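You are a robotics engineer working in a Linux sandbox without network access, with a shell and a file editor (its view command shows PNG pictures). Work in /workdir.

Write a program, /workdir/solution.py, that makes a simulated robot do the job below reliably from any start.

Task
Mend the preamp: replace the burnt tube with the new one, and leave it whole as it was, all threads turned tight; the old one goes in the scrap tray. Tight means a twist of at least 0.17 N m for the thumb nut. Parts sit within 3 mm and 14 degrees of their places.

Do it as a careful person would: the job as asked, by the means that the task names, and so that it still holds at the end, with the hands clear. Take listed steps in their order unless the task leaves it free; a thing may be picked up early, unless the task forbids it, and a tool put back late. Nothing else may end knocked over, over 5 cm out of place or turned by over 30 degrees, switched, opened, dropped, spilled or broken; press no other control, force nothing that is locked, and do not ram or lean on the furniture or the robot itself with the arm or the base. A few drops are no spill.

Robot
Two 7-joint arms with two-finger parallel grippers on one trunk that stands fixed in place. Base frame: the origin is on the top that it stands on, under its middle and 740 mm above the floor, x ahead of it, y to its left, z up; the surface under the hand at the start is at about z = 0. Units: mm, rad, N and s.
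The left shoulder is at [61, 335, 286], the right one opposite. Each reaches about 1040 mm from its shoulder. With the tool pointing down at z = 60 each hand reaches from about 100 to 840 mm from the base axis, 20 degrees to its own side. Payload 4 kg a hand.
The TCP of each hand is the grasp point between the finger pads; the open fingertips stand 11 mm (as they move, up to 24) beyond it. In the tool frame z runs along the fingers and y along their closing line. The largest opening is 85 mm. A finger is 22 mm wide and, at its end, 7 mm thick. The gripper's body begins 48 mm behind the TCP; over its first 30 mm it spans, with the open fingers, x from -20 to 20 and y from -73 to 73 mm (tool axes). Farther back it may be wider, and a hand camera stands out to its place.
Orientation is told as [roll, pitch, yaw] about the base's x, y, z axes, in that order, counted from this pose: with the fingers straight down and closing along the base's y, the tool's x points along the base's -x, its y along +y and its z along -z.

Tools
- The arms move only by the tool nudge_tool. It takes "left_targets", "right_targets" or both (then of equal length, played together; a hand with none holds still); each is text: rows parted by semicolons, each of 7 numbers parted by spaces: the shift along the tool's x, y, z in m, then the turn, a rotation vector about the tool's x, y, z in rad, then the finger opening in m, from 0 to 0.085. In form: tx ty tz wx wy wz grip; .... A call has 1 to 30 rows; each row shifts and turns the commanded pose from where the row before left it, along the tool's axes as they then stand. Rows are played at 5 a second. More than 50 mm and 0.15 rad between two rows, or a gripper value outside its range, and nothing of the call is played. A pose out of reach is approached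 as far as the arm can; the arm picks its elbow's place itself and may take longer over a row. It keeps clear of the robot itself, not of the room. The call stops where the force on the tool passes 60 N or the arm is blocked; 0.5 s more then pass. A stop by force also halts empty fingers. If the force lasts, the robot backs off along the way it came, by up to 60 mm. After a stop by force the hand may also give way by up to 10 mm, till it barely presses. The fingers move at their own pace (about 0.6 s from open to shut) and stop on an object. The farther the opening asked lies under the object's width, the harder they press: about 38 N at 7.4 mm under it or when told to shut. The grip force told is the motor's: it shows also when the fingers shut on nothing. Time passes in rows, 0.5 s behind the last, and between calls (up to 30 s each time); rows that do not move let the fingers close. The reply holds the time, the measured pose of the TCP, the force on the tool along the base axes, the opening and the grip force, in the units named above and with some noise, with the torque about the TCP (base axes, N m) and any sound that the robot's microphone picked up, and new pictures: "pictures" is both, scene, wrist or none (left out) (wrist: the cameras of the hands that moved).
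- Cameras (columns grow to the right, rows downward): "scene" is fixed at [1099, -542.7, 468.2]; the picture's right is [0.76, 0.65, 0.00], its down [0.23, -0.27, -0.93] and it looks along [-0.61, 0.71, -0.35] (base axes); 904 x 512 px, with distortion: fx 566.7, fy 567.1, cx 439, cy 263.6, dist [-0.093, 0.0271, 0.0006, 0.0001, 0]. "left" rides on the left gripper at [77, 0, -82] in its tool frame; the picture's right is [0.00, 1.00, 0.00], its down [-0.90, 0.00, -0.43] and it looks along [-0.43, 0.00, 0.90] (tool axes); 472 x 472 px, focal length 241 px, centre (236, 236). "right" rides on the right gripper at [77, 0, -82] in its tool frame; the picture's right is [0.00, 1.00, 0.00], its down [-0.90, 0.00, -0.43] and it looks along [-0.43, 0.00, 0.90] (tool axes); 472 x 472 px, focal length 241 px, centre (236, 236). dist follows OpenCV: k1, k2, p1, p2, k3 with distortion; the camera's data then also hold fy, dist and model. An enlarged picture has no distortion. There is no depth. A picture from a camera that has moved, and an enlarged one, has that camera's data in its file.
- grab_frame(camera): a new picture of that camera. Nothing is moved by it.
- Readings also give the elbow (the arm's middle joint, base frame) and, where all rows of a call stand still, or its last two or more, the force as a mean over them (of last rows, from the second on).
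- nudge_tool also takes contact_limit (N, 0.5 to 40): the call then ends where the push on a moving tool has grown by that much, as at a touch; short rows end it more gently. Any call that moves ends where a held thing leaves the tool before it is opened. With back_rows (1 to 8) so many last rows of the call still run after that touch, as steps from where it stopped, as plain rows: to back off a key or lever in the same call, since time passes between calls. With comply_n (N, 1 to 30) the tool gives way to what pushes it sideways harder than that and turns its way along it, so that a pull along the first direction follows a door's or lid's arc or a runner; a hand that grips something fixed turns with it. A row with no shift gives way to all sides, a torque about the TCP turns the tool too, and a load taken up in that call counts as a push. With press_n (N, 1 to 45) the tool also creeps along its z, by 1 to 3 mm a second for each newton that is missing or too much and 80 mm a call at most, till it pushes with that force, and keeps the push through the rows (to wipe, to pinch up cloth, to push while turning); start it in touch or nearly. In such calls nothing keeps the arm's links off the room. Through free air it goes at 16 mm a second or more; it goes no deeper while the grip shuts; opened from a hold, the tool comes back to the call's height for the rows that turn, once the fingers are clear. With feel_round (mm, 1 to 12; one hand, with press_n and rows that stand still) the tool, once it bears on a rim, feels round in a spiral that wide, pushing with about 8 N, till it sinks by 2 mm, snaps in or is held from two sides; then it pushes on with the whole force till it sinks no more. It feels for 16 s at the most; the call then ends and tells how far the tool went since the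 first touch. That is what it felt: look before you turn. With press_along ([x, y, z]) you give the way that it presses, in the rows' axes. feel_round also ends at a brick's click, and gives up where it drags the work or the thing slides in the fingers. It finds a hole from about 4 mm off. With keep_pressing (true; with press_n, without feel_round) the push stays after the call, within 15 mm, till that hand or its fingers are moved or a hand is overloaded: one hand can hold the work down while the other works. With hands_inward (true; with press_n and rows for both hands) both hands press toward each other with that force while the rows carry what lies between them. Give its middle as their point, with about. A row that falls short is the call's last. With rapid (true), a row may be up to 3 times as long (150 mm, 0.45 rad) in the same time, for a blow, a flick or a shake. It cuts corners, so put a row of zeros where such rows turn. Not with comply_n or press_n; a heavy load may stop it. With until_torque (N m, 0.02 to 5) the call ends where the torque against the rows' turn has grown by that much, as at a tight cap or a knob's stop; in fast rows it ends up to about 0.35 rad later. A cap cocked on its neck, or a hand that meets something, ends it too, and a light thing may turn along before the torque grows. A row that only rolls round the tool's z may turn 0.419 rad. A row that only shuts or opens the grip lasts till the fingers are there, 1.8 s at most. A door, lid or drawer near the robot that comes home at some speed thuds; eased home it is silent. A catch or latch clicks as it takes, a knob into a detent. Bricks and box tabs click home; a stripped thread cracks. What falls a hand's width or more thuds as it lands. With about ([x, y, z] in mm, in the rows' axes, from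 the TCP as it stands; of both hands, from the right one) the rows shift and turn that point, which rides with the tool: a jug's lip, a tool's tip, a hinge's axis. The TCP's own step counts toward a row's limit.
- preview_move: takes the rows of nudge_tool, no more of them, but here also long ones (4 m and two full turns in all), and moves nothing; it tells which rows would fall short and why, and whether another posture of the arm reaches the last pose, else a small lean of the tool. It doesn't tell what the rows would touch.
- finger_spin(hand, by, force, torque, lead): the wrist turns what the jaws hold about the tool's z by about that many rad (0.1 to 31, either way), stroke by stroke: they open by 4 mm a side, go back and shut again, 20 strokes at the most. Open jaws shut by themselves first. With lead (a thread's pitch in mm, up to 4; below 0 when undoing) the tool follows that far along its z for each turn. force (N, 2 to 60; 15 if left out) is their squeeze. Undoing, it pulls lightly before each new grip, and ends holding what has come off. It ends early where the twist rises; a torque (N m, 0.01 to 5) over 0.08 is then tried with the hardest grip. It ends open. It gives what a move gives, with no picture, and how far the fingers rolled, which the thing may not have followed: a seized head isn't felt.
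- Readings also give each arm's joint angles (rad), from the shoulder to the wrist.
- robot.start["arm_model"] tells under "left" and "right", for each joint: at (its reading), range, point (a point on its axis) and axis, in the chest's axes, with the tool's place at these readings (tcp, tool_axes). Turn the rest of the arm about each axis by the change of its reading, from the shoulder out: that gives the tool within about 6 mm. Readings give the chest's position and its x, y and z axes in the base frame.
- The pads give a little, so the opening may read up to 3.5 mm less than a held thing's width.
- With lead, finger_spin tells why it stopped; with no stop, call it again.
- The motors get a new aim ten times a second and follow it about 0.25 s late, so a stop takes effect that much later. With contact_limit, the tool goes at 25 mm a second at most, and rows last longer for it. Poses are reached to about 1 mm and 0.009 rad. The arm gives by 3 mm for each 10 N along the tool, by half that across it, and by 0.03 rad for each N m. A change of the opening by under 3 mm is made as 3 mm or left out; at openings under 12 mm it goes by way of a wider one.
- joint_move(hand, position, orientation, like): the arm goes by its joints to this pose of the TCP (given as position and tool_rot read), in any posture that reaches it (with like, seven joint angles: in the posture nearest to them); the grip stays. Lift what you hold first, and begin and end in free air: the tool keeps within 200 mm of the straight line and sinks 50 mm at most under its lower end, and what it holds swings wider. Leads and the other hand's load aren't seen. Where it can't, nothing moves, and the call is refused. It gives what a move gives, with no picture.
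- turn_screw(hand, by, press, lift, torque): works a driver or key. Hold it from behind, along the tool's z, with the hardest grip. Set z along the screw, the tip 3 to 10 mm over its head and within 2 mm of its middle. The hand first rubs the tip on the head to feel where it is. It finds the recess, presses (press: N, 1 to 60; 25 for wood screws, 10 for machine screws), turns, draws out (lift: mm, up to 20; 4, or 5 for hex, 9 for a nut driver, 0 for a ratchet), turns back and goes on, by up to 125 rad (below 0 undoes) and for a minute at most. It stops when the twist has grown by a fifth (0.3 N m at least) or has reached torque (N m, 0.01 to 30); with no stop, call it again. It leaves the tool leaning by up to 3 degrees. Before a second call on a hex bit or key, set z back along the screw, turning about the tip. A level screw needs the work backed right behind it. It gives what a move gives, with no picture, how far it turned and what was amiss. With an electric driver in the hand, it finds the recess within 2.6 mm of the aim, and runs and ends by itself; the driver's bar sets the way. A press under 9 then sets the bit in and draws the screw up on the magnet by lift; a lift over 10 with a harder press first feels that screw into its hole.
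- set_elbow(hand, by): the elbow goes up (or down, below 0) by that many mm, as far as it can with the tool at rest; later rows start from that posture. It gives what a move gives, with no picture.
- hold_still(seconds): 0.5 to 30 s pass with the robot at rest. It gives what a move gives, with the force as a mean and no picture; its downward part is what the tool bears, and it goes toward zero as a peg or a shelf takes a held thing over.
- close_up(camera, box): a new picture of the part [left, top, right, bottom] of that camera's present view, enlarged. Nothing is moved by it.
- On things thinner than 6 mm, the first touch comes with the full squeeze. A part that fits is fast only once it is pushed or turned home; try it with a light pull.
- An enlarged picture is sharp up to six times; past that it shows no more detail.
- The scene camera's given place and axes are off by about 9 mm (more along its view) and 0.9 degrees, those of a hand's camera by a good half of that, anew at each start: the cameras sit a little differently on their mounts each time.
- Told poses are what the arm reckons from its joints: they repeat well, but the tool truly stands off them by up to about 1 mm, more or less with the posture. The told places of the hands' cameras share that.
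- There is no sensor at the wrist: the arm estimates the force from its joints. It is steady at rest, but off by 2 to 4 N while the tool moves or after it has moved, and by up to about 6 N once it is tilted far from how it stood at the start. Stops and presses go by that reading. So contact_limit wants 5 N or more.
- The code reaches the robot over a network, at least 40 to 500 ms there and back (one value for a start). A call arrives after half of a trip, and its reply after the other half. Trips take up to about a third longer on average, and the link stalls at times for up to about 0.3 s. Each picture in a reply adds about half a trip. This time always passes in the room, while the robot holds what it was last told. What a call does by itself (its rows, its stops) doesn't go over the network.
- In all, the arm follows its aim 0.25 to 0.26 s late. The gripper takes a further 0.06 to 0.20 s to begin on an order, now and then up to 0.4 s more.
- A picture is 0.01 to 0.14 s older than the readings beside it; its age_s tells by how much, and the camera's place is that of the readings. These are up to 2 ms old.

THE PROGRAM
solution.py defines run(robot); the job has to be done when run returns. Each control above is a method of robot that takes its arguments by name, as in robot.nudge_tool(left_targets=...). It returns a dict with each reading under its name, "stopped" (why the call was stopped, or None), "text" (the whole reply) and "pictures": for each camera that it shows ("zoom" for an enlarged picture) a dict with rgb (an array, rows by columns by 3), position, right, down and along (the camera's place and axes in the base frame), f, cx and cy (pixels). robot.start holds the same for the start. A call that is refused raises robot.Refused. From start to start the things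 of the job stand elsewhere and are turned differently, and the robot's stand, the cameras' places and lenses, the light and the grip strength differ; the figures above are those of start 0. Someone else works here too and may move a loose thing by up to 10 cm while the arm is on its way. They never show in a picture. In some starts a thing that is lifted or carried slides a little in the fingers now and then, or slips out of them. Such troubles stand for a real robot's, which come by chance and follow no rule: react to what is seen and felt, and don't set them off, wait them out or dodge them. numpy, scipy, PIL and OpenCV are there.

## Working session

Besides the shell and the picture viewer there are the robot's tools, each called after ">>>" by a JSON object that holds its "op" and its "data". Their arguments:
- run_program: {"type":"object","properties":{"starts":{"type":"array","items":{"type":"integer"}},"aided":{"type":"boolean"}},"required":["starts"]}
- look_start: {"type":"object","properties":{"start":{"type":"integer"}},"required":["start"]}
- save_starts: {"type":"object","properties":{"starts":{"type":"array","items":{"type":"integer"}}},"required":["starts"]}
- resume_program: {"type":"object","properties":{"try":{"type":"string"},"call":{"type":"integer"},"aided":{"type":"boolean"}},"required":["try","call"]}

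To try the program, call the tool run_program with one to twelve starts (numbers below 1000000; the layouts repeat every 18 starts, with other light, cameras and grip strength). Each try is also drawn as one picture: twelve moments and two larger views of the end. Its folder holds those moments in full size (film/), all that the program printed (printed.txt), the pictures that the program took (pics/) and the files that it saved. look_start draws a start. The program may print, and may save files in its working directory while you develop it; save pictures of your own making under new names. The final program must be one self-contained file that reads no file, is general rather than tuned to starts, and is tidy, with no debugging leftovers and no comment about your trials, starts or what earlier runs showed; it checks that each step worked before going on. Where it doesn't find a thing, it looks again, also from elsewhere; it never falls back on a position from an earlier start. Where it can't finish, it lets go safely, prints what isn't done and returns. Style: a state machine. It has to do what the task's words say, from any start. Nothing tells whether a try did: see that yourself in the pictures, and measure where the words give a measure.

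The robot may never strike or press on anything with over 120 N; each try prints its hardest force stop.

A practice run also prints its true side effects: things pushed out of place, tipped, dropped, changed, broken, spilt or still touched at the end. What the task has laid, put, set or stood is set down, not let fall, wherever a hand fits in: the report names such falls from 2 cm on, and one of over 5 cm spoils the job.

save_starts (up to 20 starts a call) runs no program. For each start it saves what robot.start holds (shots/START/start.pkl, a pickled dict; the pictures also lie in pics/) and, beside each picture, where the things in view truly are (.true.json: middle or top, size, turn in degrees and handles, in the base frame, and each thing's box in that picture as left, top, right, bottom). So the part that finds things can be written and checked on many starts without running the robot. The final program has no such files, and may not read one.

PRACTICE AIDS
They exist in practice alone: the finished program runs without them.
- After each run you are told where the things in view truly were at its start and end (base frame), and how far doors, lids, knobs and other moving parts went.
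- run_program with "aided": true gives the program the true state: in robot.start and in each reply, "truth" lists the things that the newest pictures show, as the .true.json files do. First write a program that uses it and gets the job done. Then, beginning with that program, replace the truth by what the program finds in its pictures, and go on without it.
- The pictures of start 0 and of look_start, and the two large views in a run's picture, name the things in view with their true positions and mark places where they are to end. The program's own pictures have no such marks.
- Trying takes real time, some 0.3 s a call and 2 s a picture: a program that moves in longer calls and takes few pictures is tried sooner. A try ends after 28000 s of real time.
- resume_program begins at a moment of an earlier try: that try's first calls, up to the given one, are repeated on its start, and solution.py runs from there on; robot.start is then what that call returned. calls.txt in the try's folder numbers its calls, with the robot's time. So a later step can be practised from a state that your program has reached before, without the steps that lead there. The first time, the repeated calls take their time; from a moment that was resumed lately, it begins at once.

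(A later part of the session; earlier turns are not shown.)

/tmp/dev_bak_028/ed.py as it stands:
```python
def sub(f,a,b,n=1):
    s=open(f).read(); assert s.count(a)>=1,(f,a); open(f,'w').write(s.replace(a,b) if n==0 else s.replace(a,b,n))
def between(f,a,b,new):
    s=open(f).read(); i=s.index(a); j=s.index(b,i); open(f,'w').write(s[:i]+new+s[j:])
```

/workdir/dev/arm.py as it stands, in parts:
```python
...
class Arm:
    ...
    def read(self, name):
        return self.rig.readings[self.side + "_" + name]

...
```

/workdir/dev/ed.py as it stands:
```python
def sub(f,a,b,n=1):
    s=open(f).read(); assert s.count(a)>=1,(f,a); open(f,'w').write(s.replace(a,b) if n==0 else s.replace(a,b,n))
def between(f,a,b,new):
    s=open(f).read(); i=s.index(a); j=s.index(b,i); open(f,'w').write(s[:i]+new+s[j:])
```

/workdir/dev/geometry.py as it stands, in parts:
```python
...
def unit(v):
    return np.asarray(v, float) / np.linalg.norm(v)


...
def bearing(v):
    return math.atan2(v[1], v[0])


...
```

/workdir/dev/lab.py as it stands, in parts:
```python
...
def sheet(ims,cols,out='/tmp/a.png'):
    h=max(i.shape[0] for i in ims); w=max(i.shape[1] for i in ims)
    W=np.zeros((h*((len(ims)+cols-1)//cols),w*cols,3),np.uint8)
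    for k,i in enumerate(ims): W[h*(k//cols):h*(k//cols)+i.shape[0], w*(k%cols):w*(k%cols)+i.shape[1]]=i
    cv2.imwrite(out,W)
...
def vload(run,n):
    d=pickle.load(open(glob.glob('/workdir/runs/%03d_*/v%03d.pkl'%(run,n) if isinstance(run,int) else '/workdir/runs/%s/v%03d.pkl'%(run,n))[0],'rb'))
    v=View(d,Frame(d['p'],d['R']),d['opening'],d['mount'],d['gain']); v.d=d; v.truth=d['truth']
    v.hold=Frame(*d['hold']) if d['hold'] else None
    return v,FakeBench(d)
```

```bash
cd /workdir/dev && sed -n 331,600p job.py
```

```text
    def refind_nut(self, nut):
        """Finds out whether a nut that has left the fingers sits on its stud or lies elsewhere."""
        self.clear_hands()
        if np.hypot(*(self.preamp.stud(nut.side).p - nut.frame.p)[:2]) < 12:
            arm = self.nut_arm(nut)
            self.travel(arm, self.nut_pose(nut, SEATED + 30), NUT_GAP + 4)
            if self.attempt(self.see_nut_on_stud, arm, nut, SEATED + 6, 1.5):
                nut.status = "threaded"
                return
        self.find(nut, nut.frame.p)
        nut.status = "parked"

    def take_nut(self, nut):
        arm, boxes, stud = self.nut_arm(nut), self.obstacles(nut), self.nut_pose(nut, SEATED)
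        pose = max(self.nut_grasps(nut.frame.p), key=lambda pose: min(
            self.margin(arm, pose.lifted(1), NUT_GAP, boxes), 15) - abs(wrap(pose.yaw - stud.yaw)))
        self.travel(arm, pose.lifted(25), NUT_GAP + 8)
        frame, share = self.best_fit(nut, arm.look(nut.frame.p, 30), nut.variants(nut.frame), nut.spread)
        if share < nut.least_share:
            nut.status = "lost"
            raise Trouble(f"the {nut.name} is no longer where it was seen")
        nut.frame, arm.grip = level(*frame.p, pose.yaw), NUT_GAP
        self.descend(arm, Frame(nut.frame.p + NUT_GRIP * UP, pose.R))
        arm.seize(nut)
        self.rise(arm, 10)

    def start_nut(self, arm):
        nut, stud = arm.load, Stud("stud")
        self.travel(arm, self.nut_pose(nut, STUD_TOP + NUT_HEIGHT + 30))
        self.see_preamp(arm.look(), (8, 5, 3, 1.5))
        guess = self.preamp.stud(nut.side)
        view = arm.look(guess.p + 18 * UP, 42)
        self.see_load(arm, view)
        tip, share = self.locate(stud, [view], guess, (1.5, 1.5, 0, 0, 0, 0), (2, 1.2, 0.7, 0.4))
        if share > 0.5:
            self.shift_preamp(Frame(self.preamp.frame.p + tip.p - guess.p, self.preamp.frame.R))
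        place = level(*self.preamp.stud(nut.side).p[:2], SEATED + 6, (arm.aim @ arm.hold).yaw)
        self.lower(arm, near_by(place, 1.4, place.yaw), 11, 2.5)
        arm.release(NUT_GAP, "threaded")

    def withstands_twist(self, arm, nut):
        """Whether the wrist's twist on a seated nut rises to well over what counts as tight."""
        arm.play(arm.line(self.nut_pose(nut, SEATED, 0.35), arc=0.41) + arm.rest(2))
        reply = self.rig.call("finger_spin", hand=arm.side, by=0.7, force=30, torque=PROOF_TWIST, lead=1.0)
        arm.aim = arm.tool
        return "torque asked for" in (reply["stopped"] or "")

    def screw_nut(self, nut):
        arm, height = self.reach_nut(nut, nut.frame.p[2], 1.5)
        for _ in range(10):
            count = int(np.clip(math.ceil((height - SEATED) / STROKE_RISE) + 3, 4, 12))
            height = self.check_nut(arm, nut, self.strokes(arm, nut, height, -1, count))
            if height < SEATED + 1.2 and all(self.withstands_twist(arm, nut) for _ in range(2)):
                nut.status = "tight"
                self.rise(arm, 30)
                return
        raise Trouble(f"the {nut.name} does not get tight")

    # The cage

    def cage_grasp(self, end):
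        return Frame((0, 0, CAGE_HEIGHT - 10), hand_down(end * math.pi / 2))

    def cage_spots(self):
        return [self.station.moved((u, v, BOARD_TOP)) for v in (0, -50, 50, -100, 100) for u in (112, 130)]

    def plan_cage(self, arms, grasps):
        """The best arm, grasp and parking place for carrying the cage between the preamp and the board."""
        cage, boxes, plans = self.cage, self.obstacles(self.cage), []
        seat = self.preamp.frame.lifted(DECK)
        for arm, grasp in itertools.product(arms, grasps):
            spots = self.cage_spots() if cage.status in ("fitted", "held") else [cage.frame]
            for rank, spot in enumerate(spots):
                points = cage.points(grasp.inverse()) - vec(0, 0, 10)
                margin = min(self.margin(arm, spot @ grasp, CAGE_GAP, boxes, points, 140),
                             20 + 0.3 * arm.ease(seat @ grasp, (seat @ grasp).lifted(90)))
                plans.append((margin - 0.3 * rank, arm, grasp, spot))
        return max(plans, key=lambda plan: plan[0])[1:]

    def refind_cage(self, cage):
        self.clear_hands()
        self.find(cage, cage.frame.p)
        on_studs = np.linalg.norm(cage.frame.p - self.preamp.frame.lifted(DECK).p) < 4
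        square = abs(math.sin(cage.frame.yaw - self.preamp.frame.yaw)) < 0.04
        cage.status = "fitted" if on_studs and square else "parked"

    def take_cage(self):
        cage = self.cage
        if abs(wrap(cage.frame.yaw - self.preamp.frame.yaw)) > math.pi / 2:
            cage.frame = cage.frame.moved((0, 0, 0), (0, 0, math.pi))
        arm, grasp, _ = self.plan_cage(self.arms, [self.cage_grasp(1), self.cage_grasp(-1)])
        self.travel(arm, (cage.frame @ grasp).lifted(54), CAGE_GAP)
        view = arm.look()
        frame, share = self.locate(cage, [view], cage.frame, cage.spread, cage.reaches)
        if share < cage.least_share:
            cage.status = "lost"
            raise Trouble("the cage is no longer where it was seen")
        cage.frame, fitted = frame, cage.status == "fitted"
        self.descend(arm, frame @ grasp)
        arm.seize(cage)
        if fitted:
            for tube, side in ((self.old, 1), (self.good, -1)):
                tube.frame = tube.frame or self.preamp.socket(side)
            if arm.feel(24.0, limit=15.0, step=3.0):
                arm.move(frame @ grasp, step=5.0)
                arm.release(CAGE_GAP, "fitted")
                self.rise(arm, 40)
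                raise Trouble("the cage is caught")
        self.rise(arm, 40 if fitted else 20)
        self.see_load(arm, arm.look())

    def park_cage(self, arm):
        _, _, spot = self.plan_cage([arm], [arm.hold.inverse()])
        self.travel(arm, arm.carrying(spot).lifted(25))
        self.see_load(arm, arm.look())
        self.lower(arm, [spot], 8, 5.0, 1.5)
        arm.release(CAGE_GAP, "parked")
        self.rise(arm, 50)

    def fit_cage(self, arm):
        self.travel(arm, arm.carrying(self.preamp.frame.lifted(152)))
        for height in (100, STUD_TOP + 5):
            view = arm.look()
            self.see_load(arm, view)
            self.cage.frame = view.tool @ arm.hold
            try:
                self.see_preamp(view)
            finally:
                self.cage.frame = None
            arm.move(arm.carrying(self.preamp.frame.lifted((arm.aim @ arm.hold).p[2])))
            arm.move(arm.carrying(self.preamp.frame.lifted(height)), step=8.0)
        seat = self.preamp.frame.lifted(DECK)
        twisted = [seat.moved((0, 0, 0), (0, 0, yaw)) for yaw in (0.016, -0.016)]
        self.lower(arm, near_by(seat, 1.5, seat.yaw + math.pi / 2) + twisted, 21, 3.0)
        arm.release(CAGE_GAP, "fitted")
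        self.rise(arm, 50)

    # The tubes

    def tell_tubes_apart(self):
        """The burnt tube is the one whose mirrored dome has turned white."""
        middle = self.preamp.frame(0, 0, 120)
        arm = self.nearest_arm(middle)
        self.hover(arm, middle, 110)
        view = arm.look()
        self.see_preamp(view)
        cap = np.vstack([circle(radius, GLASS_HEIGHT + math.sqrt(GLASS_RADIUS ** 2 - radius ** 2), 12) for radius in (3, 6, 9)])
        pale = {side: np.median(view.colours(self.preamp.socket(side).out(cap)).min(axis=1)) for side in (-1, 1)}
        self.burnt_side = max(pale, key=pale.get)
        self.old.frame, self.good.frame = (self.preamp.socket(side * self.burnt_side) for side in (1, -1))

    def tray_beds(self):
        tray = self.tray.frame
        return [lying(*tray(0, 0, BASE_RADIUS), tray.yaw + angle) for angle in (0, math.pi)]

    def pull_old_tube(self):
        tube = self.old
        self.tell_tubes_apart()
        plan = self.plan_tube(tube, [0.87, 1.05, 0.7], self.round_about(tube.frame), self.tray_beds())
        if plan is None:
            raise Trouble("no grasp leads from the burnt tube to the tray")
        arm, grasp, source, _ = plan
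        self.travel(arm, (source @ grasp).lifted(45), TUBE_GAP)
        frame, share = self.locate(tube, [arm.look(tube.middle(source), 65)], source, (2, 2, 1, 0, 0, 0), tube.reaches)
        if share < 0.3:
            raise Trouble("the burnt tube is not where it was seen")
        tube.frame = frame
        self.descend(arm, frame @ grasp)
        arm.seize(tube)
        try:
            arm.move(arm.aim.lifted(22), step=3.0)
        finally:
            self.rig.sounds = self.rig.listen()[1:]

    def scrap_old_tube(self, arm):
        tube, tray, boxes = self.old, self.tray, self.obstacles()

        def bed():
            return max(self.tray_beds(), key=lambda bed: self.margin(arm, arm.carrying(bed), TUBE_GAP, boxes))

        self.travel(arm, arm.carrying(bed()).lifted(60))
        frame, share = self.locate(tray, [arm.look()], tray.frame, tray.spread, (10, 8) + tray.reaches)
        if share > 0.7:
            tray.frame = frame
        else:
            self.find(tray, tray.frame.p)
            boxes = self.obstacles()
            self.travel(arm, arm.carrying(bed()).lifted(60))
        self.see_load(arm, arm.look(tube.middle(arm.tool @ arm.hold), 60))
        arm.move(arm.carrying(bed()).lifted(30))
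        self.lower(arm, near_by(bed(), 10.0, bed().yaw), 22, 12.0, 1.5)
        arm.release(TUBE_GAP, "lost")
        self.refind_tube(tube)

    def take_new_tube(self):
        tube = self.new
        arm, views = self.nearest_arm(tube.frame.p), []
        frame, spread = level(*self.block.frame.p, 0), (3, 3, 0.5, 0.02, 0.02, 0)
        for roll in (0, 2.0, -2.0, 1.0, -1.0):
            self.hover(arm, tube.middle(frame), 85, roll, 30)
            views.append(arm.look(tube.middle(frame), 50))
            frame, share = self.best_fit(tube, views[-1], near_by(frame, 5.0), spread)
            if share < tube.least_share:
                tube.status = "lost"
                raise Trouble("the new tube does not stand in the holder")
            frame, _ = self.locate(tube, views, frame, spread, tube.reaches[2:])
            keyed = tube.keyed(views[-1], frame)
            tube.frame = keyed or frame
            if keyed:
                break
        else:
            raise Trouble("the new tube's key stripe is not seen")
        socket, boxes = self.preamp.socket(self.burnt_side), self.obstacles(tube)
        grasps = [Frame((0, 0, TUBE_HEIGHT - 5), hand_down(angle)) for angle in (0.5, -0.5, 0, 0.9, -0.9)]
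        arm, grasp = max(itertools.product(self.arms, grasps), key=lambda plan: min(
            self.margin(plan[0], tube.frame @ plan[1], TUBE_GAP, boxes, lift=100),
            self.margin(plan[0], socket @ plan[1], TUBE_GAP, boxes, lift=100)))
        self.travel(arm, (tube.frame @ grasp).lifted(40), TUBE_GAP + 6)
        view = arm.look(tube.middle(tube.frame), 50)
        tube.frame, share = self.locate(tube, [view], tube.frame, (2, 2, 0.5, 0.01, 0.01, 0), tube.reaches)
        if share < tube.least_share:
            tube.status = "lost"
            raise Trouble("the new tube is no longer in the holder")
        self.descend(arm, tube.frame @ grasp)
        arm.seize(tube)
        self.keyed = True
        self.rise(arm, 22)

    def plug_new_tube(self, arm):
        tube = self.new
        self.travel(arm, arm.carrying(self.preamp.socket(self.burnt_side)).lifted(26))
        self.see_preamp(arm.look())
        view = arm.look(tube.middle(arm.tool @ arm.hold), 50)
        self.see_load(arm, view)
        keyed = tube.keyed(view, view.tool @ arm.hold)
        if keyed:
            arm.hold = view.tool.inverse() @ keyed
        socket = self.preamp.socket(self.burnt_side)
        self.lower(arm, near_by(socket, 2.5, arm.aim.yaw)[:3], 16, 3.5)
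        arm.feel(-24.0, limit=27.0)
        arm.release(TUBE_GAP - 2, "plugged" if "snap" in self.rig.sounds else "unseated")
        tube.frame = socket
        self.rise(arm, 45)

    def press_tube(self, tube):
        """Pushes a tube that is in its socket home with the shut fingertips."""
        middle = self.preamp.frame(0, 0, 120)
        arm = self.nearest_arm(middle)
        self.hover(arm, middle, 110)
        self.see_preamp(arm.look())
        tube.frame = self.preamp.socket(self.burnt_side if tube is self.new else -self.burnt_side)
        pose = Frame(tube.frame(0, 0, TUBE_HEIGHT + finger_length(0)), hand_down(bearing(middle - arm.shoulder)))
        self.travel(arm, pose.lifted(18), 0.0)
        arm.settle(pose.lifted(14))
        arm.feel(-20.0)
        inside = abs(arm.tool.p[2] - pose.p[2]) < 4
        if inside:
            arm.feel(-24.0, limit=25.0)
        self.rise(arm, 30)
        if not inside:
            tube.status = "lost" if tube is self.new else tube.status
            raise Trouble(f"the {tube.name} does not sit in its socket")
        tube.status = "plugged"


def run(robot):
    Job(robot).run()
```

```bash
cd /workdir/dev && cat hooks.py lab.py build.sh; ls ../runs/029_start11 | head -120; sed -n 1,200p ../runs/029_start11/log.txt | tail -50
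```

```text
# ======== dev hooks
import pickle, os, time, traceback, json
np.set_printoptions(precision=1, suppress=True, linewidth=170)
_log = open('log.txt', 'w')
_trace = open('trace.txt', 'w')
_n = [0, 0]
def _say(*a):
    print(*a, file=_log); _log.flush()
def _draw(view, edges, reach):
    im = view.image.astype(np.uint8)[:, :, ::-1].copy()
    px, n, miss, step, seen, band = edge_offsets(view, edges, reach)
    for q, m, s, ok in zip(px, miss, step, seen):
        if ok: cv2.circle(im, (int(q[0] * 16), int(q[1] * 16)), 18, (0, 255, 0) if s > 8 and abs(m) < 0.5 * band else (255, 0, 255), -1, cv2.LINE_AA, 4)
    return im
_fit = fit
def fit(views, outline, guess, spread, reaches, **k):
    v, s = _fit(views, outline, guess, spread, reaches, **k)
    import sys
    f = sys._getframe(1); who = f.f_code.co_name
    if who == 'locate':
        if f.f_back.f_code.co_name == 'best_fit': return v, s
        who = f.f_back.f_code.co_name + ':' + f.f_locals['thing'].name.replace(' ', '_')
    _n[1] += 1
    im = _draw(views[-1], outline(v, views[-1]), reaches[-1])
    cv2.putText(im, '%.2f' % s, (4, 465), 0, 0.6, (0, 255, 255), 2)
    cv2.imwrite('f%03d_%s.jpg' % (_n[1], who.replace(':', '-')), im)
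    _say('   fit%03d v%03d %s %.2f' % (_n[1], getattr(views[-1], 'n', -1), who, s), np.array2string(v * np.where(np.array(spread) < 0.25, 57.3, 1), precision=2))
    return v, s
_best = Bench.best_fit
def best_fit(self, thing, view, guesses, spread, about=None):
    import sys
    frame, s = _best(self, thing, view, guesses, spread, about)
    who = sys._getframe(1).f_code.co_name + ':' + thing.name.replace(' ', '_'); _n[1] += 1
    im = _draw(view, thing.edges(view, frame).behind(view, self.boxes(thing)), thing.reaches[-1])
    cv2.putText(im, '%.2f' % s, (4, 465), 0, 0.6, (0, 255, 255), 2)
    cv2.imwrite('f%03d_%s.jpg' % (_n[1], who.replace(':', '-')), im)
    a = about or guesses[0]; d = a.into(thing.middle(frame)) - a.into(thing.middle(guesses[0]))
    _say('   fit%03d v%03d %s %.2f' % (_n[1], getattr(view, 'n', -1), who, s), d, np.degrees(a.R.T @ rotvec(frame.R @ guesses[0].R.T)), 'SLID' if about and np.linalg.norm(d) > 4 else '')
    return frame, s
Bench.best_fit = best_fit
_look = Arm.look
def look(self, *a):
    v = _look(self, *a); _n[0] += 1; v.n = _n[0]
    r = self.rig.readings
    pickle.dump(dict(rgb=v.image.astype(np.uint8), f=v.f, cx=v.centre[0] + .5, cy=v.centre[1] + .5, p=v.tool.p, R=v.tool.R, opening=self.opening, mount=self.mount, gain=self.gain, truth=r.get('truth'),
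                     things={t.name: (t.frame.p, t.frame.R, t.status) for t in _job[0].things if t.frame}, hold=(self.hold.p, self.hold.R) if self.load else None), open('v%03d.pkl' % v.n, 'wb'))
    return v
Arm.look = look
_call = Rig.call
_calls = [0]
def call(self, name, **k):
    r = _call(self, name, **k); _calls[0] += 1
    if name not in ('grab_frame', 'close_up'):
        h = 'left' if 'left_targets' in k or k.get('hand') == 'left' else 'right'
        a = self.arms[h == 'left']; off = a.aim.inverse() @ a.tool
        print('c%d t%.1f' % (_calls[0], r['time_s']), name, h, len(k.get(h + '_targets', '').split(';')), {n: v for n, v in k.items() if 'targets' not in n}, 'p', a.tool.p, 'yaw %.2f tilt %.2f' % (a.tool.yaw, math.acos(min(1, -a.tool.R[2, 2]))), 'off', a.tool.p - a.aim.p, '%.3f' % np.linalg.norm(rotvec(off.R)), 'F', np.array(a.read('force')), 'Mz %.2f' % a.read('moment')[2], 'o', a.opening, 'g', a.read('grip_force'), 'j', np.array2string(np.array(a.read('joint angles')), precision=2), '|', r['text'].split('time_s')[0][:300].replace('\n', ' '), file=_trace); _trace.flush()
    if r.get('stopped') or r.get('heard'):
        h = 'left' if 'left_targets' in k or k.get('hand') == 'left' else 'right'
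        _say('   c%d' % _calls[0], h, np.array(r.get(h + '_position', 0)), np.array(r.get(h + '_force', 0)), r.get(h + '_opening'), 'HEARD %s' % r.get('heard') if r.get('heard') else '', (r.get('stopped') or '').replace('the force on the tool changed by as much as was asked', 'touch')[:110].split(';')[0])
    return r
Rig.call = call
_job = [None]
_next = Job.next_state
def next_state(self):
    _job[0] = self
    s = _next(self)
    _say('c%d t%.0f' % (_calls[0], self.rig.readings['time_s']), s and s[0].__name__, *([getattr(a, 'name', None) or getattr(a, 'side', a) for a in s[1:]] if s else []))
    try:
        rig = self.rig; robot, rig.robot = rig.robot, None
        import copyreg
        state = _freeze(self)
        pickle.dump(state, open('s%04d.pkl' % _calls[0], 'wb'))
    finally:
        rig.robot = robot
    return s
Job.next_state = next_state
def _freeze(job):
    def fz(o):
        if isinstance(o, Frame): return ('F', o.p, o.R)
        if isinstance(o, Thing): return ('T', job.things.index(o))
        if isinstance(o, Arm): return ('A', job.arms.index(o))
        return ('V', o)
    plain = lambda o, skip: {k: fz(v) for k, v in vars(o).items() if k not in skip}
    return dict(job=plain(job, ('rig', 'arms', 'things', 'nuts')), things=[plain(t, ()) for t in job.things], arms=[plain(a, ('rig',)) for a in job.arms], calls=_calls[0])
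def _thaw(job, s):
    def th(t): return Frame(t[1], t[2]) if t[0] == 'F' else job.things[t[1]] if t[0] == 'T' else job.arms[t[1]] if t[0] == 'A' else t[1]
    for o, d in [(job, s['job'])] + list(zip(job.things, s['things'])) + list(zip(job.arms, s['arms'])):
        for k, v in d.items(): setattr(o, k, th(v))
    _calls[0] = s['calls']
_init = Trouble.__init__
def _tinit(self, *a):
    _init(self, *a); _say('   !! c%d' % _calls[0], *a)
Trouble.__init__ = _tinit
def run(robot):
    job = Job.__new__(Job)
    if RESUME:
        s = pickle.load(open(RESUME, 'rb'))
        robot.start['pictures'] = {h: s['arms'][i]['lens'][1] for i, h in enumerate(('right', 'left'))}
    job.__init__(robot)
    if RESUME: _thaw(job, s)
    _job[0] = job
    try:
        (experiment(job) if 'experiment' in globals() else job.run())
    except Exception:
        _say(traceback.format_exc()); print(traceback.format_exc()[-600:])
    _say('end c%d t%.0f' % (_calls[0], job.rig.readings['time_s']), [(t.name, t.status) for t in job.things[3:]])
import pickle, json, glob, os, time, sys
for _f in ('geometry.py','vision.py','things.py','arm.py','bench.py','job.py'):
    if os.path.exists('/workdir/dev/'+_f): exec(compile(open('/workdir/dev/'+_f).read(),_f,'exec'))
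np.set_printoptions(precision=2, suppress=True, linewidth=190)
def tool_of(d,h): return Frame(d[h+'_position'], Rotation.from_euler('xyz',d[h+'_tool_rot']).as_matrix()@DOWN)
def load(path, mount=np.zeros(6), by_camera=False):
    c=pickle.load(open(path if path.startswith('/') else '/workdir/runs/'+path+'.pkl','rb')); d=c['last']; h=c['cam']
    tool=tool_of(d,h)
    if by_camera:
        R=axes(np.array(c['right']),np.array(c['along']))@CAMERA_AXES.T; tool=Frame(np.array(c['position'])-R@CAMERA_AT,R)
    v=View(c,tool,d[h+'_opening'],mount,np.ones(3)); v.truth=c.get('truth'); v.name=path; return v
def shot(s,h):
    d=pickle.load(open('/workdir/shots/%d/start.pkl'%s,'rb')); return View(d['pictures'][h],tool_of(d,h),d[h+'_opening'],np.zeros(6),np.ones(3))
def shot_truth(s):
    T=json.load(open(glob.glob('/workdir/shots/%d/pics/*scene*.true.json'%s)[0])); return T if isinstance(T,list) else T.get('things',T)
def amp_truth(T):
    c=[t for t in T if t['name']=='tube preamp'][0]; y=math.radians(c['yaw']-90); p=vec(*c['centre'])+28*heading(y); return level(p[0],p[1],0,y)
def draw(view, edges=None, up=2, reach=None, pts=None):
    im=cv2.resize(view.image.astype(np.uint8)[:,:,::-1],None,fx=up,fy=up,interpolation=cv2.INTER_CUBIC).copy()
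    P=lambda q:(int((q[0]+.5)*up*16-8),int((q[1]+.5)*up*16-8))
    if edges is not None:
        px,n,miss,step,seen,band=edge_offsets(view,edges,reach or 0.5)
        for q,nn,m,s,ok in zip(px,n,miss,step,seen):
            if not ok: continue
            good=s>8 and abs(m)<0.5*band
            cv2.circle(im,P(q),20,(0,255,0) if good else (255,0,255),-1,cv2.LINE_AA,4)
    if pts is not None:
        for q in view.project(np.atleast_2d(pts)): cv2.drawMarker(im,(P(q)[0]//16,P(q)[1]//16),(255,255,0),cv2.MARKER_CROSS,9)
    return im
def sheet(ims,cols,out='/tmp/a.png'):
    h=max(i.shape[0] for i in ims); w=max(i.shape[1] for i in ims)
    W=np.zeros((h*((len(ims)+cols-1)//cols),w*cols,3),np.uint8)
    for k,i in enumerate(ims): W[h*(k//cols):h*(k//cols)+i.shape[0], w*(k%cols):w*(k%cols)+i.shape[1]]=i
    cv2.imwrite(out,W)
def wire(im, proj, box, col=(0,255,0), up=1):
    c=np.array([[ (box.low,box.high)[(i>>k)&1][k] for k in range(3)] for i in range(8)]); q=(proj(box.frame.out(c))+.5)*up
    for i in range(8):
        for k in range(3):
            if not (i>>k)&1: cv2.line(im,tuple(q[i].astype(int)),tuple(q[i|1<<k].astype(int)),col,1,cv2.LINE_AA)
class FakeBench(Bench):
    def __init__(self, d):
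        class R: pass
        r=R(); r.start=pickle.load(open('/workdir/shots/0/start.pkl','rb')); Bench.__init__(self,r)
        for t in self.things:
            if t.name in d['things']:
                p,Rm,st=d['things'][t.name]; t.frame=Frame(p,Rm); t.status=st
        self.station=self.preamp.frame
def vload(run,n):
    d=pickle.load(open(glob.glob('/workdir/runs/%03d_*/v%03d.pkl'%(run,n) if isinstance(run,int) else '/workdir/runs/%s/v%03d.pkl'%(run,n))[0],'rb'))
    v=View(d,Frame(d['p'],d['R']),d['opening'],d['mount'],d['gain']); v.d=d; v.truth=d['truth']
    v.hold=Frame(*d['hold']) if d['hold'] else None
    return v,FakeBench(d)
#!/bin/bash
# build.sh final | build.sh dev [resume.pkl] [experiment.py]
cd /workdir/dev
cat geometry.py vision.py things.py arm.py bench.py job.py > ../solution.py
if [ "$1" != final ]; then echo "RESUME = '$2'" >> ../solution.py; cat hooks.py $3 >> ../solution.py; fi
python3 -m py_compile ../solution.py && rm -rf ../__pycache__
calls.txt
f001_calibrate.jpg
f002_calibrate.jpg
f003_recognise-tube_holder.jpg
f004_recognise-scrap_tray.jpg
f005_recognise-new_tube.jpg
f006_take_lying_tube-new_tube.jpg
f007_take_lying_tube-new_tube.jpg
f008_see_load-new_tube.jpg
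f009_see_preamp-preamp.jpg
f010_see_nut_on_stud.jpg
f011_see_nut_on_stud-right_thumb_nut.jpg
f012_see_nut_on_stud.jpg
f013_see_nut_on_stud-right_thumb_nut.jpg
f014_see_nut_on_stud.jpg
f015_see_nut_on_stud-right_thumb_nut.jpg
f016_see_nut_on_stud.jpg
f017_see_nut_on_stud-right_thumb_nut.jpg
f018_see_nut_on_stud.jpg
f019_see_nut_on_stud-right_thumb_nut.jpg
f020_see_nut_on_stud.jpg
f021_see_nut_on_stud-right_thumb_nut.jpg
f022_see_preamp-preamp.jpg
f023_see_nut_on_stud.jpg
f024_see_nut_on_stud-left_thumb_nut.jpg
f025_see_nut_on_stud.jpg
f026_see_nut_on_stud-left_thumb_nut.jpg
f027_see_nut_on_stud.jpg
f028_see_nut_on_stud-left_thumb_nut.jpg
f029_see_nut_on_stud.jpg
f030_see_nut_on_stud-left_thumb_nut.jpg
f031_take_cage-cage.jpg
f032_see_load-cage.jpg
f033_see_load-cage.jpg
f034_see_preamp-preamp.jpg
f035_pull_old_tube-burnt_tube.jpg
f036_scrap_old_tube-scrap_tray.jpg
f037_see_load-burnt_tube.jpg
f038_recognise-burnt_tube.jpg
f039_take_new_tube-new_tube.jpg
f040_take_new_tube-new_tube.jpg
f041_take_new_tube-new_tube.jpg
f042_take_new_tube-new_tube.jpg
f043_take_new_tube-new_tube.jpg
f044_take_new_tube-new_tube.jpg
f045_take_new_tube-new_tube.jpg
f046_take_new_tube-new_tube.jpg
f047_take_new_tube-new_tube.jpg
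f048_take_new_tube-new_tube.jpg
f049_take_new_tube-new_tube.jpg
f050_take_new_tube-new_tube.jpg
f051_take_new_tube-new_tube.jpg
f052_take_new_tube-new_tube.jpg
f053_take_new_tube-new_tube.jpg
f054_take_new_tube-new_tube.jpg
f055_take_new_tube-new_tube.jpg
f056_take_new_tube-new_tube.jpg
f057_take_new_tube-new_tube.jpg
f058_take_new_tube-new_tube.jpg
f059_take_new_tube-new_tube.jpg
f060_take_new_tube-new_tube.jpg
f061_take_new_tube-new_tube.jpg
f062_take_new_tube-new_tube.jpg
f063_take_new_tube-new_tube.jpg
f064_take_new_tube-new_tube.jpg
f065_take_new_tube-new_tube.jpg
f066_take_new_tube-new_tube.jpg
f067_take_new_tube-new_tube.jpg
f068_take_new_tube-new_tube.jpg
film
film.png
log.txt
pics
printed.txt
s0000.pkl
s0021.pkl
s0034.pkl
s0040.pkl
s0093.pkl
s0098.pkl
s0134.pkl
s0139.pkl
s0149.pkl
s0155.pkl
s0164.pkl
s0177.pkl
s0188.pkl
s0199.pkl
s0210.pkl
solution.py
trace.txt
v001.pkl
v002.pkl
v003.pkl
v004.pkl
v005.pkl
v006.pkl
v007.pkl
v008.pkl
v009.pkl
v010.pkl
v011.pkl
v012.pkl
v013.pkl
v014.pkl
v015.pkl
v016.pkl
v017.pkl
v018.pkl
v019.pkl
v020.pkl
v021.pkl
v022.pkl
v023.pkl
v024.pkl
v025.pkl
v026.pkl
v027.pkl
v028.pkl
v029.pkl
c149 t457 park_cage left
   fit033 v025 see_load:cage 0.95 [ 0.1 -0.   0. ] [-0.   0.1  0.2] 
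   c153 left [532.7 127.4  86.7] [-1.4 -0.2  1.7] 50.0  stopped in row 9 (left hand): touch
c155 t467 pull_old_tube
   fit034 v026 see_preamp:preamp 1.00 [-2.92 -0.32 -1.19]
   fit035 v027 pull_old_tube:burnt_tube 0.80 [0.24 0.42 0.45]
   c164 left [439.4  77.5 138.7] [ 0.9 -2.4  0. ] 26.8 HEARD pop 
c164 t484 scrap_old_tube left
   fit036 v028 scrap_old_tube:scrap_tray 0.92 [ 5.12  2.59 -0.37]
   fit037 v029 see_load:burnt_tube 0.80 [ 1.6 -0.1 -2. ] [-0.   0.6 -0.2] 
   c170 left [322.1 216.1  41.2] [-0.8 -0.4  3.2] 26.8  stopped in row 18 (left hand): touch
   fit038 v031 recognise:burnt_tube 0.79 [-3.4 -0.9  4.1] [-3.9 -2.7  0. ] 
c177 t511 take_new_tube
   fit039 v032 take_new_tube:new_tube 0.93 [ 1.3  0.5 -0. ] [ 0.5 -1.   0. ] 
   fit040 v032 take_new_tube:new_tube 0.93 [ 0.07  0.03 -0.03  0.07 -0.16]
   fit041 v033 take_new_tube:new_tube 0.80 [ 0.4  0.7 -0.1] [ 0.2  1.6 -0. ] 
   fit042 v033 take_new_tube:new_tube 0.78 [ 0.26 -0.5  -0.11 -0.36 -0.1 ]
   fit043 v034 take_new_tube:new_tube 0.92 [-0.7 -0.2 -0. ] [-1.3 -0.4 -0. ] 
   fit044 v034 take_new_tube:new_tube 0.78 [ 0.27  0.44 -0.17  0.59 -0.05]
   fit045 v035 take_new_tube:new_tube 0.88 [ 0.2 -0.3  0. ] [ 1.4 -0.2  0. ] 
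   fit046 v035 take_new_tube:new_tube 0.78 [-0.1  -0.25  0.04 -0.84  0.13]
   fit047 v036 take_new_tube:new_tube 0.90 [-0.3 -0.2  0. ] [-0.6 -1.  -0. ] 
   fit048 v036 take_new_tube:new_tube 0.79 [-0.3   0.34 -0.1   0.45  0.63]
   !! c188 the new tube's key stripe is not seen
c188 t539 take_new_tube
   fit049 v037 take_new_tube:new_tube 0.93 [1.4 0.4 0. ] [ 0.5 -0.9  0. ] 
   fit050 v037 take_new_tube:new_tube 0.94 [ 0.1   0.04 -0.01  0.09 -0.22]
   fit051 v038 take_new_tube:new_tube 0.80 [ 0.5  0.5 -0.1] [0.2 1.6 0. ] 
   fit052 v038 take_new_tube:new_tube 0.79 [ 0.13 -0.36  0.03 -0.37 -0.17]
   fit053 v039 take_new_tube:new_tube 0.93 [-1. -0. -0.] [-1.3 -0.4 -0. ] 
   fit054 v039 take_new_tube:new_tube 0.79 [ 0.64  0.49 -0.01  0.93 -0.36]
   fit055 v040 take_new_tube:new_tube 0.88 [ 0.3 -0.1 -0. ] [1.1 0.2 0. ] 
   fit056 v040 take_new_tube:new_tube 0.77 [-0.1  -0.19  0.08 -0.46  0.06]
   fit057 v041 take_new_tube:new_tube 0.90 [-0.6 -0.3 -0. ] [-0.9 -0.9 -0. ] 
   fit058 v041 take_new_tube:new_tube 0.81 [-0.06  0.39 -0.09  0.47  0.65]
   !! c199 the new tube's key stripe is not seen
c199 t565 take_new_tube
   fit059 v042 take_new_tube:new_tube 0.95 [1.3 0.4 0. ] [ 0.5 -1.   0. ] 
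   fit060 v042 take_new_tube:new_tube 0.94 [ 0.07  0.04 -0.02  0.09 -0.17]
   fit061 v043 take_new_tube:new_tube 0.79 [ 0.6  0.4 -0.1] [0.2 1.7 0. ] 
   fit062 v043 take_new_tube:new_tube 0.80 [ 0.12 -0.34  0.14 -0.41 -0.27]
   fit063 v044 take_new_tube:new_tube 0.91 [-0.8 -0.2 -0. ] [-1.3 -0.4 -0. ] 
   fit064 v044 take_new_tube:new_tube 0.81 [ 0.47  0.69 -0.17  1.02 -0.3 ]
   fit065 v045 take_new_tube:new_tube 0.88 [ 0.2 -0.2  0. ] [1.1 0.1 0. ] 
   fit066 v045 take_new_tube:new_tube 0.80 [-0.02 -0.22  0.   -0.59 -0.06]
   fit067 v046 take_new_tube:new_tube 0.90 [-0.3 -0.1 -0. ] [-0.9 -0.7 -0. ] 
   fit068 v046 take_new_tube:new_tube 0.82 [-0.17  0.33 -0.06  0.49  0.65]
   !! c210 the new tube's key stripe is not seen
c210 t591 take_new_tube
end c213 t598 [('cage', 'parked'), ('new tube', 'standing'), ('good tube', 'plugged'), ('burnt tube', 'scrapped'), ('right thumb nut', 'parked'), ('left thumb nut', 'parked')]
```

```bash
cd /workdir/dev && cat > t13.py <<'E'
exec(open('lab.py').read())
ims=[]
for n in range(32,37):
    v,b=vload('029_start11',n)
    ims.append(cv2.resize(v.image.astype(np.uint8)[:,:,::-1],None,fx=1,fy=1))
    fr=b.new.frame
    print(n, 'eye bearing', math.degrees(bearing(v.eye-fr.p)), 'elev', math.degrees(math.asin(unit(v.eye-fr(0,0,10))[2])), np.linalg.norm(v.eye-fr.p))
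sheet(ims,3)
E
python3 t13.py
```

```text
32 eye bearing 25.955811496282834 elev 60.97758926395317 221.7303701052822
33 eye bearing 141.72235990059966 elev 60.67167349907041 221.94709879447944
34 eye bearing -87.86639010476746 elev 60.577961507018074 221.89484512327695
35 eye bearing 83.54949474404049 elev 60.73828195684659 221.17278546550506
36 eye bearing -31.192304002452367 elev 60.41122438665068 222.30829336845954
```

View /tmp/a.png

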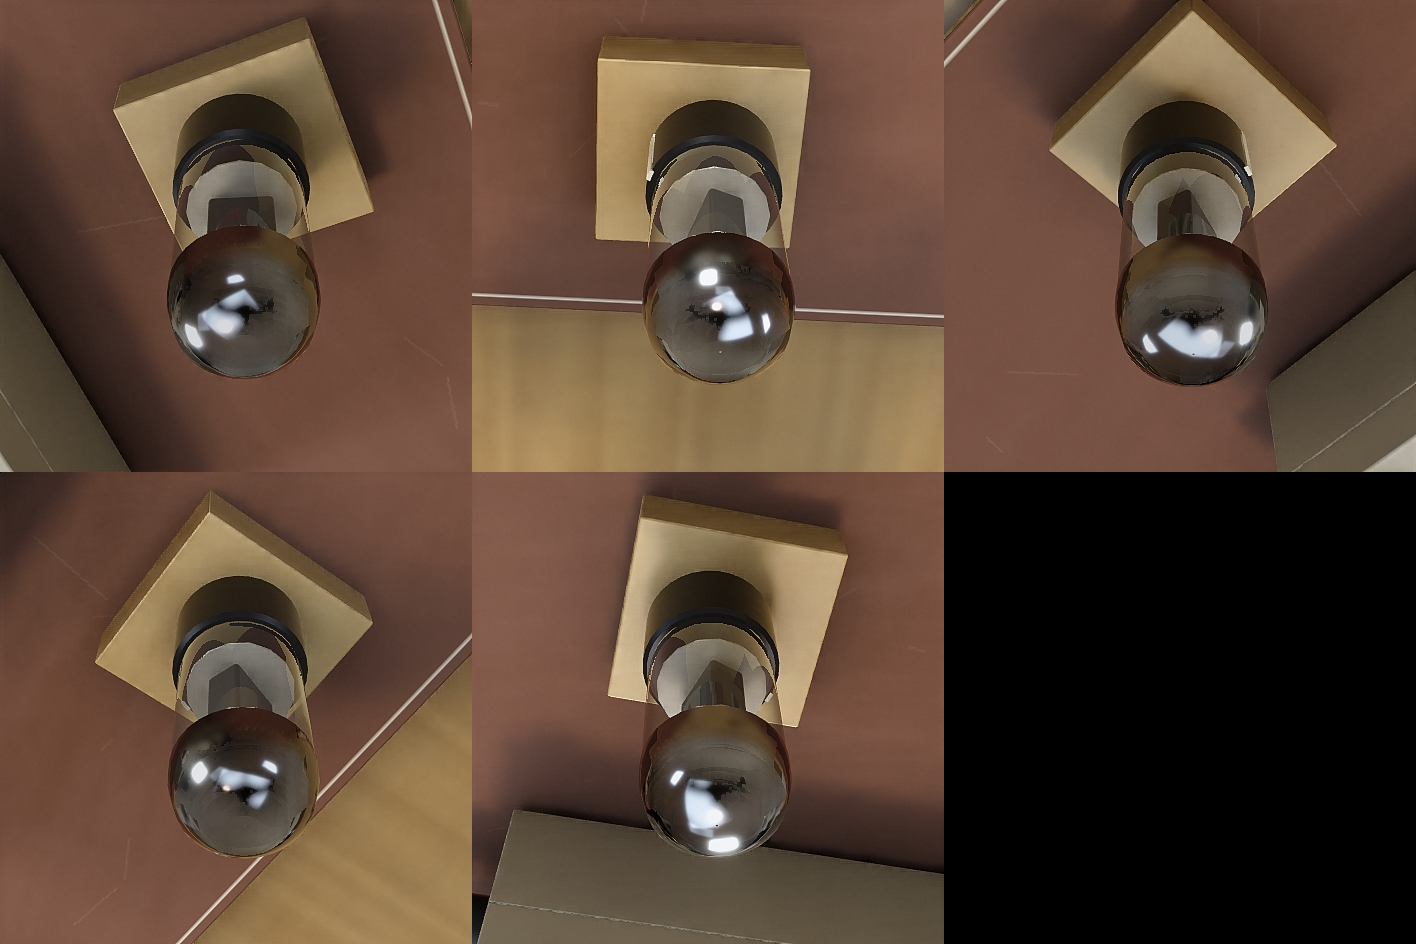

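```bash
cd /workdir/dev && python3 - <<'E'
from ed import *
sub('job.py',"for roll in (0, 2.0, -2.0, 1.0, -1.0):","for roll in (0, 2.0, -2.0, -2.7, 2.7, 1.0, -1.0):")
E
grep -v "fit0" ../runs/029_start9/log.txt | cut -c1-170 | head -90; cat p0.py
```

```text
c0 t0 survey
c19 t50 fetch_new_tube
c32 t83 set_down_new_tube left
   c36 left [ 499.8 -193.6   72.1] [-0.4 -0.4  0.3] 27.3  stopped in row 17 (left hand): touch
c38 t103 unscrew_nut right thumb nut
c88 t276 park_nut left
   c92 left [ 539.3 -100.5   89.3] [0.  0.3 1.9] 24.9  stopped in row 16 (left hand): touch
c94 t288 unscrew_nut left thumb nut
c128 t450 park_nut right
   c132 right [540.1 119.3  89.6] [ 2.7  0.8 -1.6] 24.9  stopped in row 17 (right hand): touch
c134 t462 take_cage
c147 t489 park_cage left
   c151 left [617.7  60.3  84.7] [1.  0.2 0.4] 49.9  stopped in row 10 (left hand): touch
c153 t501 pull_old_tube
   c165 left [511.5  47.7 135.9] [-2.3  0.5 -1.6] 27.5 HEARD pop 
c165 t528 scrap_old_tube left
   c171 left [524.3 226.6  42.7] [-0.6 -0.7  2.9] 27.5  stopped in row 18 (left hand): touch
c177 t551 take_new_tube
c187 t574 plug_new_tube right
   c196 right [505.8  35.9 135.2] [ 1.8  0.1 -0.4] 27.3  stopped in row 15 (right hand): touch
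   c197 right [504.8  35.8 133.7] [-0.7 -0.5  0.1] 27.3 HEARD snap stopped in row 14 (right hand): touch
c200 t599 take_cage
c210 t620 fit_cage left
   c221 left [505.6  10.8 139.8] [ 0.7 -1.6  0.2] 49.9  stopped in row 18 (left hand): touch
c223 t643 take_nut right thumb nut
c229 t657 start_nut left
   c236 left [504.7 -83.4  99.3] [-0.4 -1.4  3.3] 24.9  stopped in row 10 (left hand): touch
c237 t669 screw_nut right thumb nut
   c267 left [504.4 -82.7  92.6] [-1.5  1.7 -0.8] 37.6  the twist at the wrist rose to the torque asked for
   c269 left [505.  -82.8  92.6] [ 0.4 -0.3  1.1] 37.6  the twist at the wrist rose to the torque asked for
c270 t844 take_nut left thumb nut
c279 t865 start_nut right
   c284 right [504.9 103.4  99. ] [ 2.9  1.5 -0.6] 24.9  stopped in row 11 (right hand): touch
c285 t875 screw_nut left thumb nut
   c332 right [506.2 104.7  93.7] [ 3.2  1.6 -3.2] 37.6  the twist at the wrist rose to the torque asked for
   c355 right [508.8 106.5  92.8] [ 2.9  0.7 -0.4] 37.6  the twist at the wrist rose to the torque asked for
   c364 right [509.5 107.   93.9] [ 3.7  1.5 -2. ] 36.7  the twist at the wrist rose to the torque asked for
   c366 right [509.6 107.9  92.6] [ 1.6  1.9 -3.5] 36.3  the twist at the wrist rose to the torque asked for
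c367 t1281 None
end c370 t1289 [('cage', 'fitted'), ('new tube', 'plugged'), ('good tube', 'plugged'), ('burnt tube', 'scrapped'), ('right thumb nut', 'tight'), ('left thumb nut', 'tight
PATIENCE = 2
```

```bash
cd /workdir/dev && sed -n '/^c285 /,$p' ../runs/029_start9/log.txt | cut -c1-170; grep finger_spin ../runs/029_start9/trace.txt | cut -c1-420
```

```text
c285 t875 screw_nut left thumb nut
   fit065 v050 see_preamp:preamp 0.84 [-0.16 -0.14  0.03]
   fit066 v051 see_nut_on_stud 0.81 [-0.16 -0.21  0.08  0.57  0.75 86.25]
   fit067 v051 see_nut_on_stud:left_thumb_nut 0.92 [0.37 0.07]
   fit068 v052 see_nut_on_stud 0.72 [-0.12  0.5   0.67  0.33  0.32 84.61]
   fit069 v052 see_nut_on_stud:left_thumb_nut 0.84 [-1.12 -1.58]
   fit070 v053 see_nut_on_stud 0.73 [ 0.53  0.02  0.07  0.24  0.27 82.33]
   fit071 v053 see_nut_on_stud:left_thumb_nut 0.88 [-0.94 -1.31]
   fit072 v054 see_nut_on_stud 0.76 [ 0.1   0.41  0.1   0.14  0.15 81.2 ]
   fit073 v054 see_nut_on_stud:left_thumb_nut 0.92 [-0.63 -1.29]
   fit074 v055 see_nut_on_stud 0.75 [ 0.48  0.2  -0.31  0.31  0.24 80.96]
   fit075 v055 see_nut_on_stud:left_thumb_nut 0.88 [-2.  -1.1]
   fit076 v056 see_nut_on_stud 0.71 [ 0.27  0.5   0.    0.29  0.21 81.  ]
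   fit077 v056 see_nut_on_stud:left_thumb_nut 0.88 [-1.13 -1.15]
   c332 right [506.2 104.7  93.7] [ 3.2  1.6 -3.2] 37.6  the twist at the wrist rose to the torque asked for
   fit078 v057 see_nut_on_stud 0.77 [ 0.78  0.94 -0.34  0.2   0.27 80.86]
   fit079 v057 see_nut_on_stud:left_thumb_nut 0.93 [-0.59 -0.95]
   fit080 v058 see_nut_on_stud 0.73 [ 0.64  0.44  0.24  0.15  0.13 81.21]
   fit081 v058 see_nut_on_stud:left_thumb_nut 0.95 [-0.83 -1.06]
   fit082 v059 see_nut_on_stud 0.73 [ 0.69  0.35 -0.41  0.19  0.27 81.01]
   fit083 v059 see_nut_on_stud:left_thumb_nut 0.89 [-0.67 -1.27]
   c355 right [508.8 106.5  92.8] [ 2.9  0.7 -0.4] 37.6  the twist at the wrist rose to the torque asked for
   fit084 v060 see_nut_on_stud 0.71 [ 0.62  0.68 -0.02  0.15  0.26 80.82]
   fit085 v060 see_nut_on_stud:left_thumb_nut 0.89 [-1.18 -0.87]
   c364 right [509.5 107.   93.9] [ 3.7  1.5 -2. ] 36.7  the twist at the wrist rose to the torque asked for
   c366 right [509.6 107.9  92.6] [ 1.6  1.9 -3.5] 36.3  the twist at the wrist rose to the torque asked for
c367 t1281 None
end c370 t1289 [('cage', 'fitted'), ('new tube', 'plugged'), ('good tube', 'plugged'), ('burnt tube', 'scrapped'), ('right thumb nut', 'tight'), ('left thumb nut', 'tight
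c259 t779.5 finger_spin left 1 {'hand': 'left', 'by': 0.7, 'force': 30, 'torque': 0.24, 'lead': 1.0} p [504.4 -82.3  93.4] yaw -1.92 tilt 0.01 off [-0.1 -0.1  0.4] 0.695 F [-0.3  0.5 -0.5] Mz 0.19 o 37.6 g 0.0 j [ 0.52  0.96 -0.51  1.14  0.45  1.15  0.9 ] | 
c267 t825.8 finger_spin left 1 {'hand': 'left', 'by': 0.7, 'force': 30, 'torque': 0.24, 'lead': 1.0} p [504.4 -82.7  92.6] yaw -1.50 tilt 0.00 off [-0.2 -0.8 -0.4] 0.272 F [-1.5  1.7 -0.8] Mz 0.18 o 37.6 g 0.1 j [ 0.74  0.89 -0.02  1.16  0.02  1.08  0.74] | 
c269 t842.3 finger_spin left 1 {'hand': 'left', 'by': 0.7, 'force': 30, 'torque': 0.24, 'lead': 1.0} p [505.  -82.8  92.6] yaw -1.89 tilt 0.01 off [ 0.4 -0.8 -0.4] 0.662 F [ 0.4 -0.3  1.1] Mz 0.14 o 37.6 g 0.0 j [0.75 0.89 0.01 1.16 0.   1.08 1.14] | 
c318 t1033.8 finger_spin right 1 {'hand': 'right', 'by': 0.7, 'force': 30, 'torque': 0.24, 'lead': 1.0} p [505.1 104.2  93. ] yaw 1.24 tilt 0.01 off [-0.4  0.1 -0. ] 0.694 F [ 4.1  0.9 -2.8] Mz 0.21 o 37.6 g 0.1 j [ 0.6   0.98 -0.39  1.06  0.35  1.18  0.27] | 
c325 t1064.6 finger_spin right 1 {'hand': 'right', 'by': 0.7, 'force': 30, 'torque': 0.24, 'lead': 1.0} p [505.4 103.8  93.7] yaw 1.23 tilt 0.00 off [-0.6 -0.5  0.7] 0.698 F [ 4.8  3.2 -1.1] Mz 0.03 o 37.6 g 0.1 j [ 0.56  0.99 -0.51  1.07  0.46  1.18  0.19] | 
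c332 t1098.3 finger_spin right 1 {'hand': 'right', 'by': 0.7, 'force': 30, 'torque': 0.24, 'lead': 1.0} p [506.2 104.7  93.7] yaw 1.94 tilt 0.00 off [-0.1 -0.1  0.7] 0.005 F [ 3.2  1.6 -3.2] Mz 0.11 o 37.6 g 0.0 j [ 0.4   1.14 -1.01  1.05  0.91  1.35  0.68] | 
c334 t1114.5 finger_spin right 1 {'hand': 'right', 'by': 0.7, 'force': 30, 'torque': 0.24, 'lead': 1.0} p [506.6 104.7  92.8] yaw 1.25 tilt 0.00 off [ 0.3 -0.  -0.2] 0.684 F [ 3.5  1.4 -1.7] Mz 0.13 o 37.6 g 0.2 j [ 0.55  1.   -0.54  1.06  0.49  1.2   0.2 ] | 
c341 t1150.7 finger_spin right 1 {'hand': 'right', 'by': 0.7, 'force': 30, 'torque': 0.24, 'lead': 1.0} p [507.3 106.2  92.7] yaw 1.21 tilt 0.00 off [ 0.3  0.5 -0.3] 0.720 F [ 3.7  2.1 -2.8] Mz 0.15 o 37.6 g 0.1 j [ 0.55  1.01 -0.55  1.05  0.49  1.2   0.16] | 
c348 t1178.0 finger_spin right 1 {'hand': 'right', 'by': 0.7, 'force': 30, 'torque': 0.24, 'lead': 1.0} p [507.7 106.4  92.7] yaw 1.23 tilt 0.00 off [ 0.   0.2 -0.3] 0.701 F [ 4.1  0.3 -0.6] Mz 0.09 o 37.2 g 0.2 j [ 0.48  1.06 -0.74  1.04  0.67  1.25  0.09] | 
c355 t1215.6 finger_spin right 1 {'hand': 'right', 'by': 0.7, 'force': 30, 'torque': 0.24, 'lead': 1.0} p [508.8 106.5  92.8] yaw 1.92 tilt 0.00 off [ 0.4 -0.  -0.2] 0.007 F [ 2.9  0.7 -0.4] Mz 0.02 o 37.6 g 0.1 j [ 0.45  1.09 -0.83  1.04  0.75  1.29  0.74] | 
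c357 t1231.9 finger_spin right 1 {'hand': 'right', 'by': 0.7, 'force': 30, 'torque': 0.24, 'lead': 1.0} p [508.4 106.9  93. ] yaw 1.18 tilt 0.00 off [0.  0.3 0. ] 0.738 F [ 1.   0.5 -0.4] Mz 0.17 o 37.6 g 0.0 j [ 0.59  0.99 -0.43  1.04  0.39  1.18  0.19] | 
c364 t1265.2 finger_spin right 1 {'hand': 'right', 'by': 0.7, 'force': 30, 'torque': 0.24, 'lead': 1.0} p [509.5 107.   93.9] yaw 1.85 tilt 0.00 off [ 0.5 -0.2  0.9] 0.071 F [ 3.7  1.5 -2. ] Mz 0.11 o 36.7 g 0.1 j [ 0.43  1.12 -0.93  1.03  0.84  1.33  0.64] | 
c366 t1278.5 finger_spin right 1 {'hand': 'right', 'by': 0.7, 'force': 30, 'torque': 0.24, 'lead': 1.0} p [509.6 107.9  92.6] yaw 1.86 tilt 0.00 off [ 0.7  0.8 -0.4] 0.067 F [ 1.6  1.9 -3.5] Mz 0.27 o 36.3 g 0.1 j [ 0.43  1.12 -0.91  1.03  0.83  1.32  0.65] | 
```

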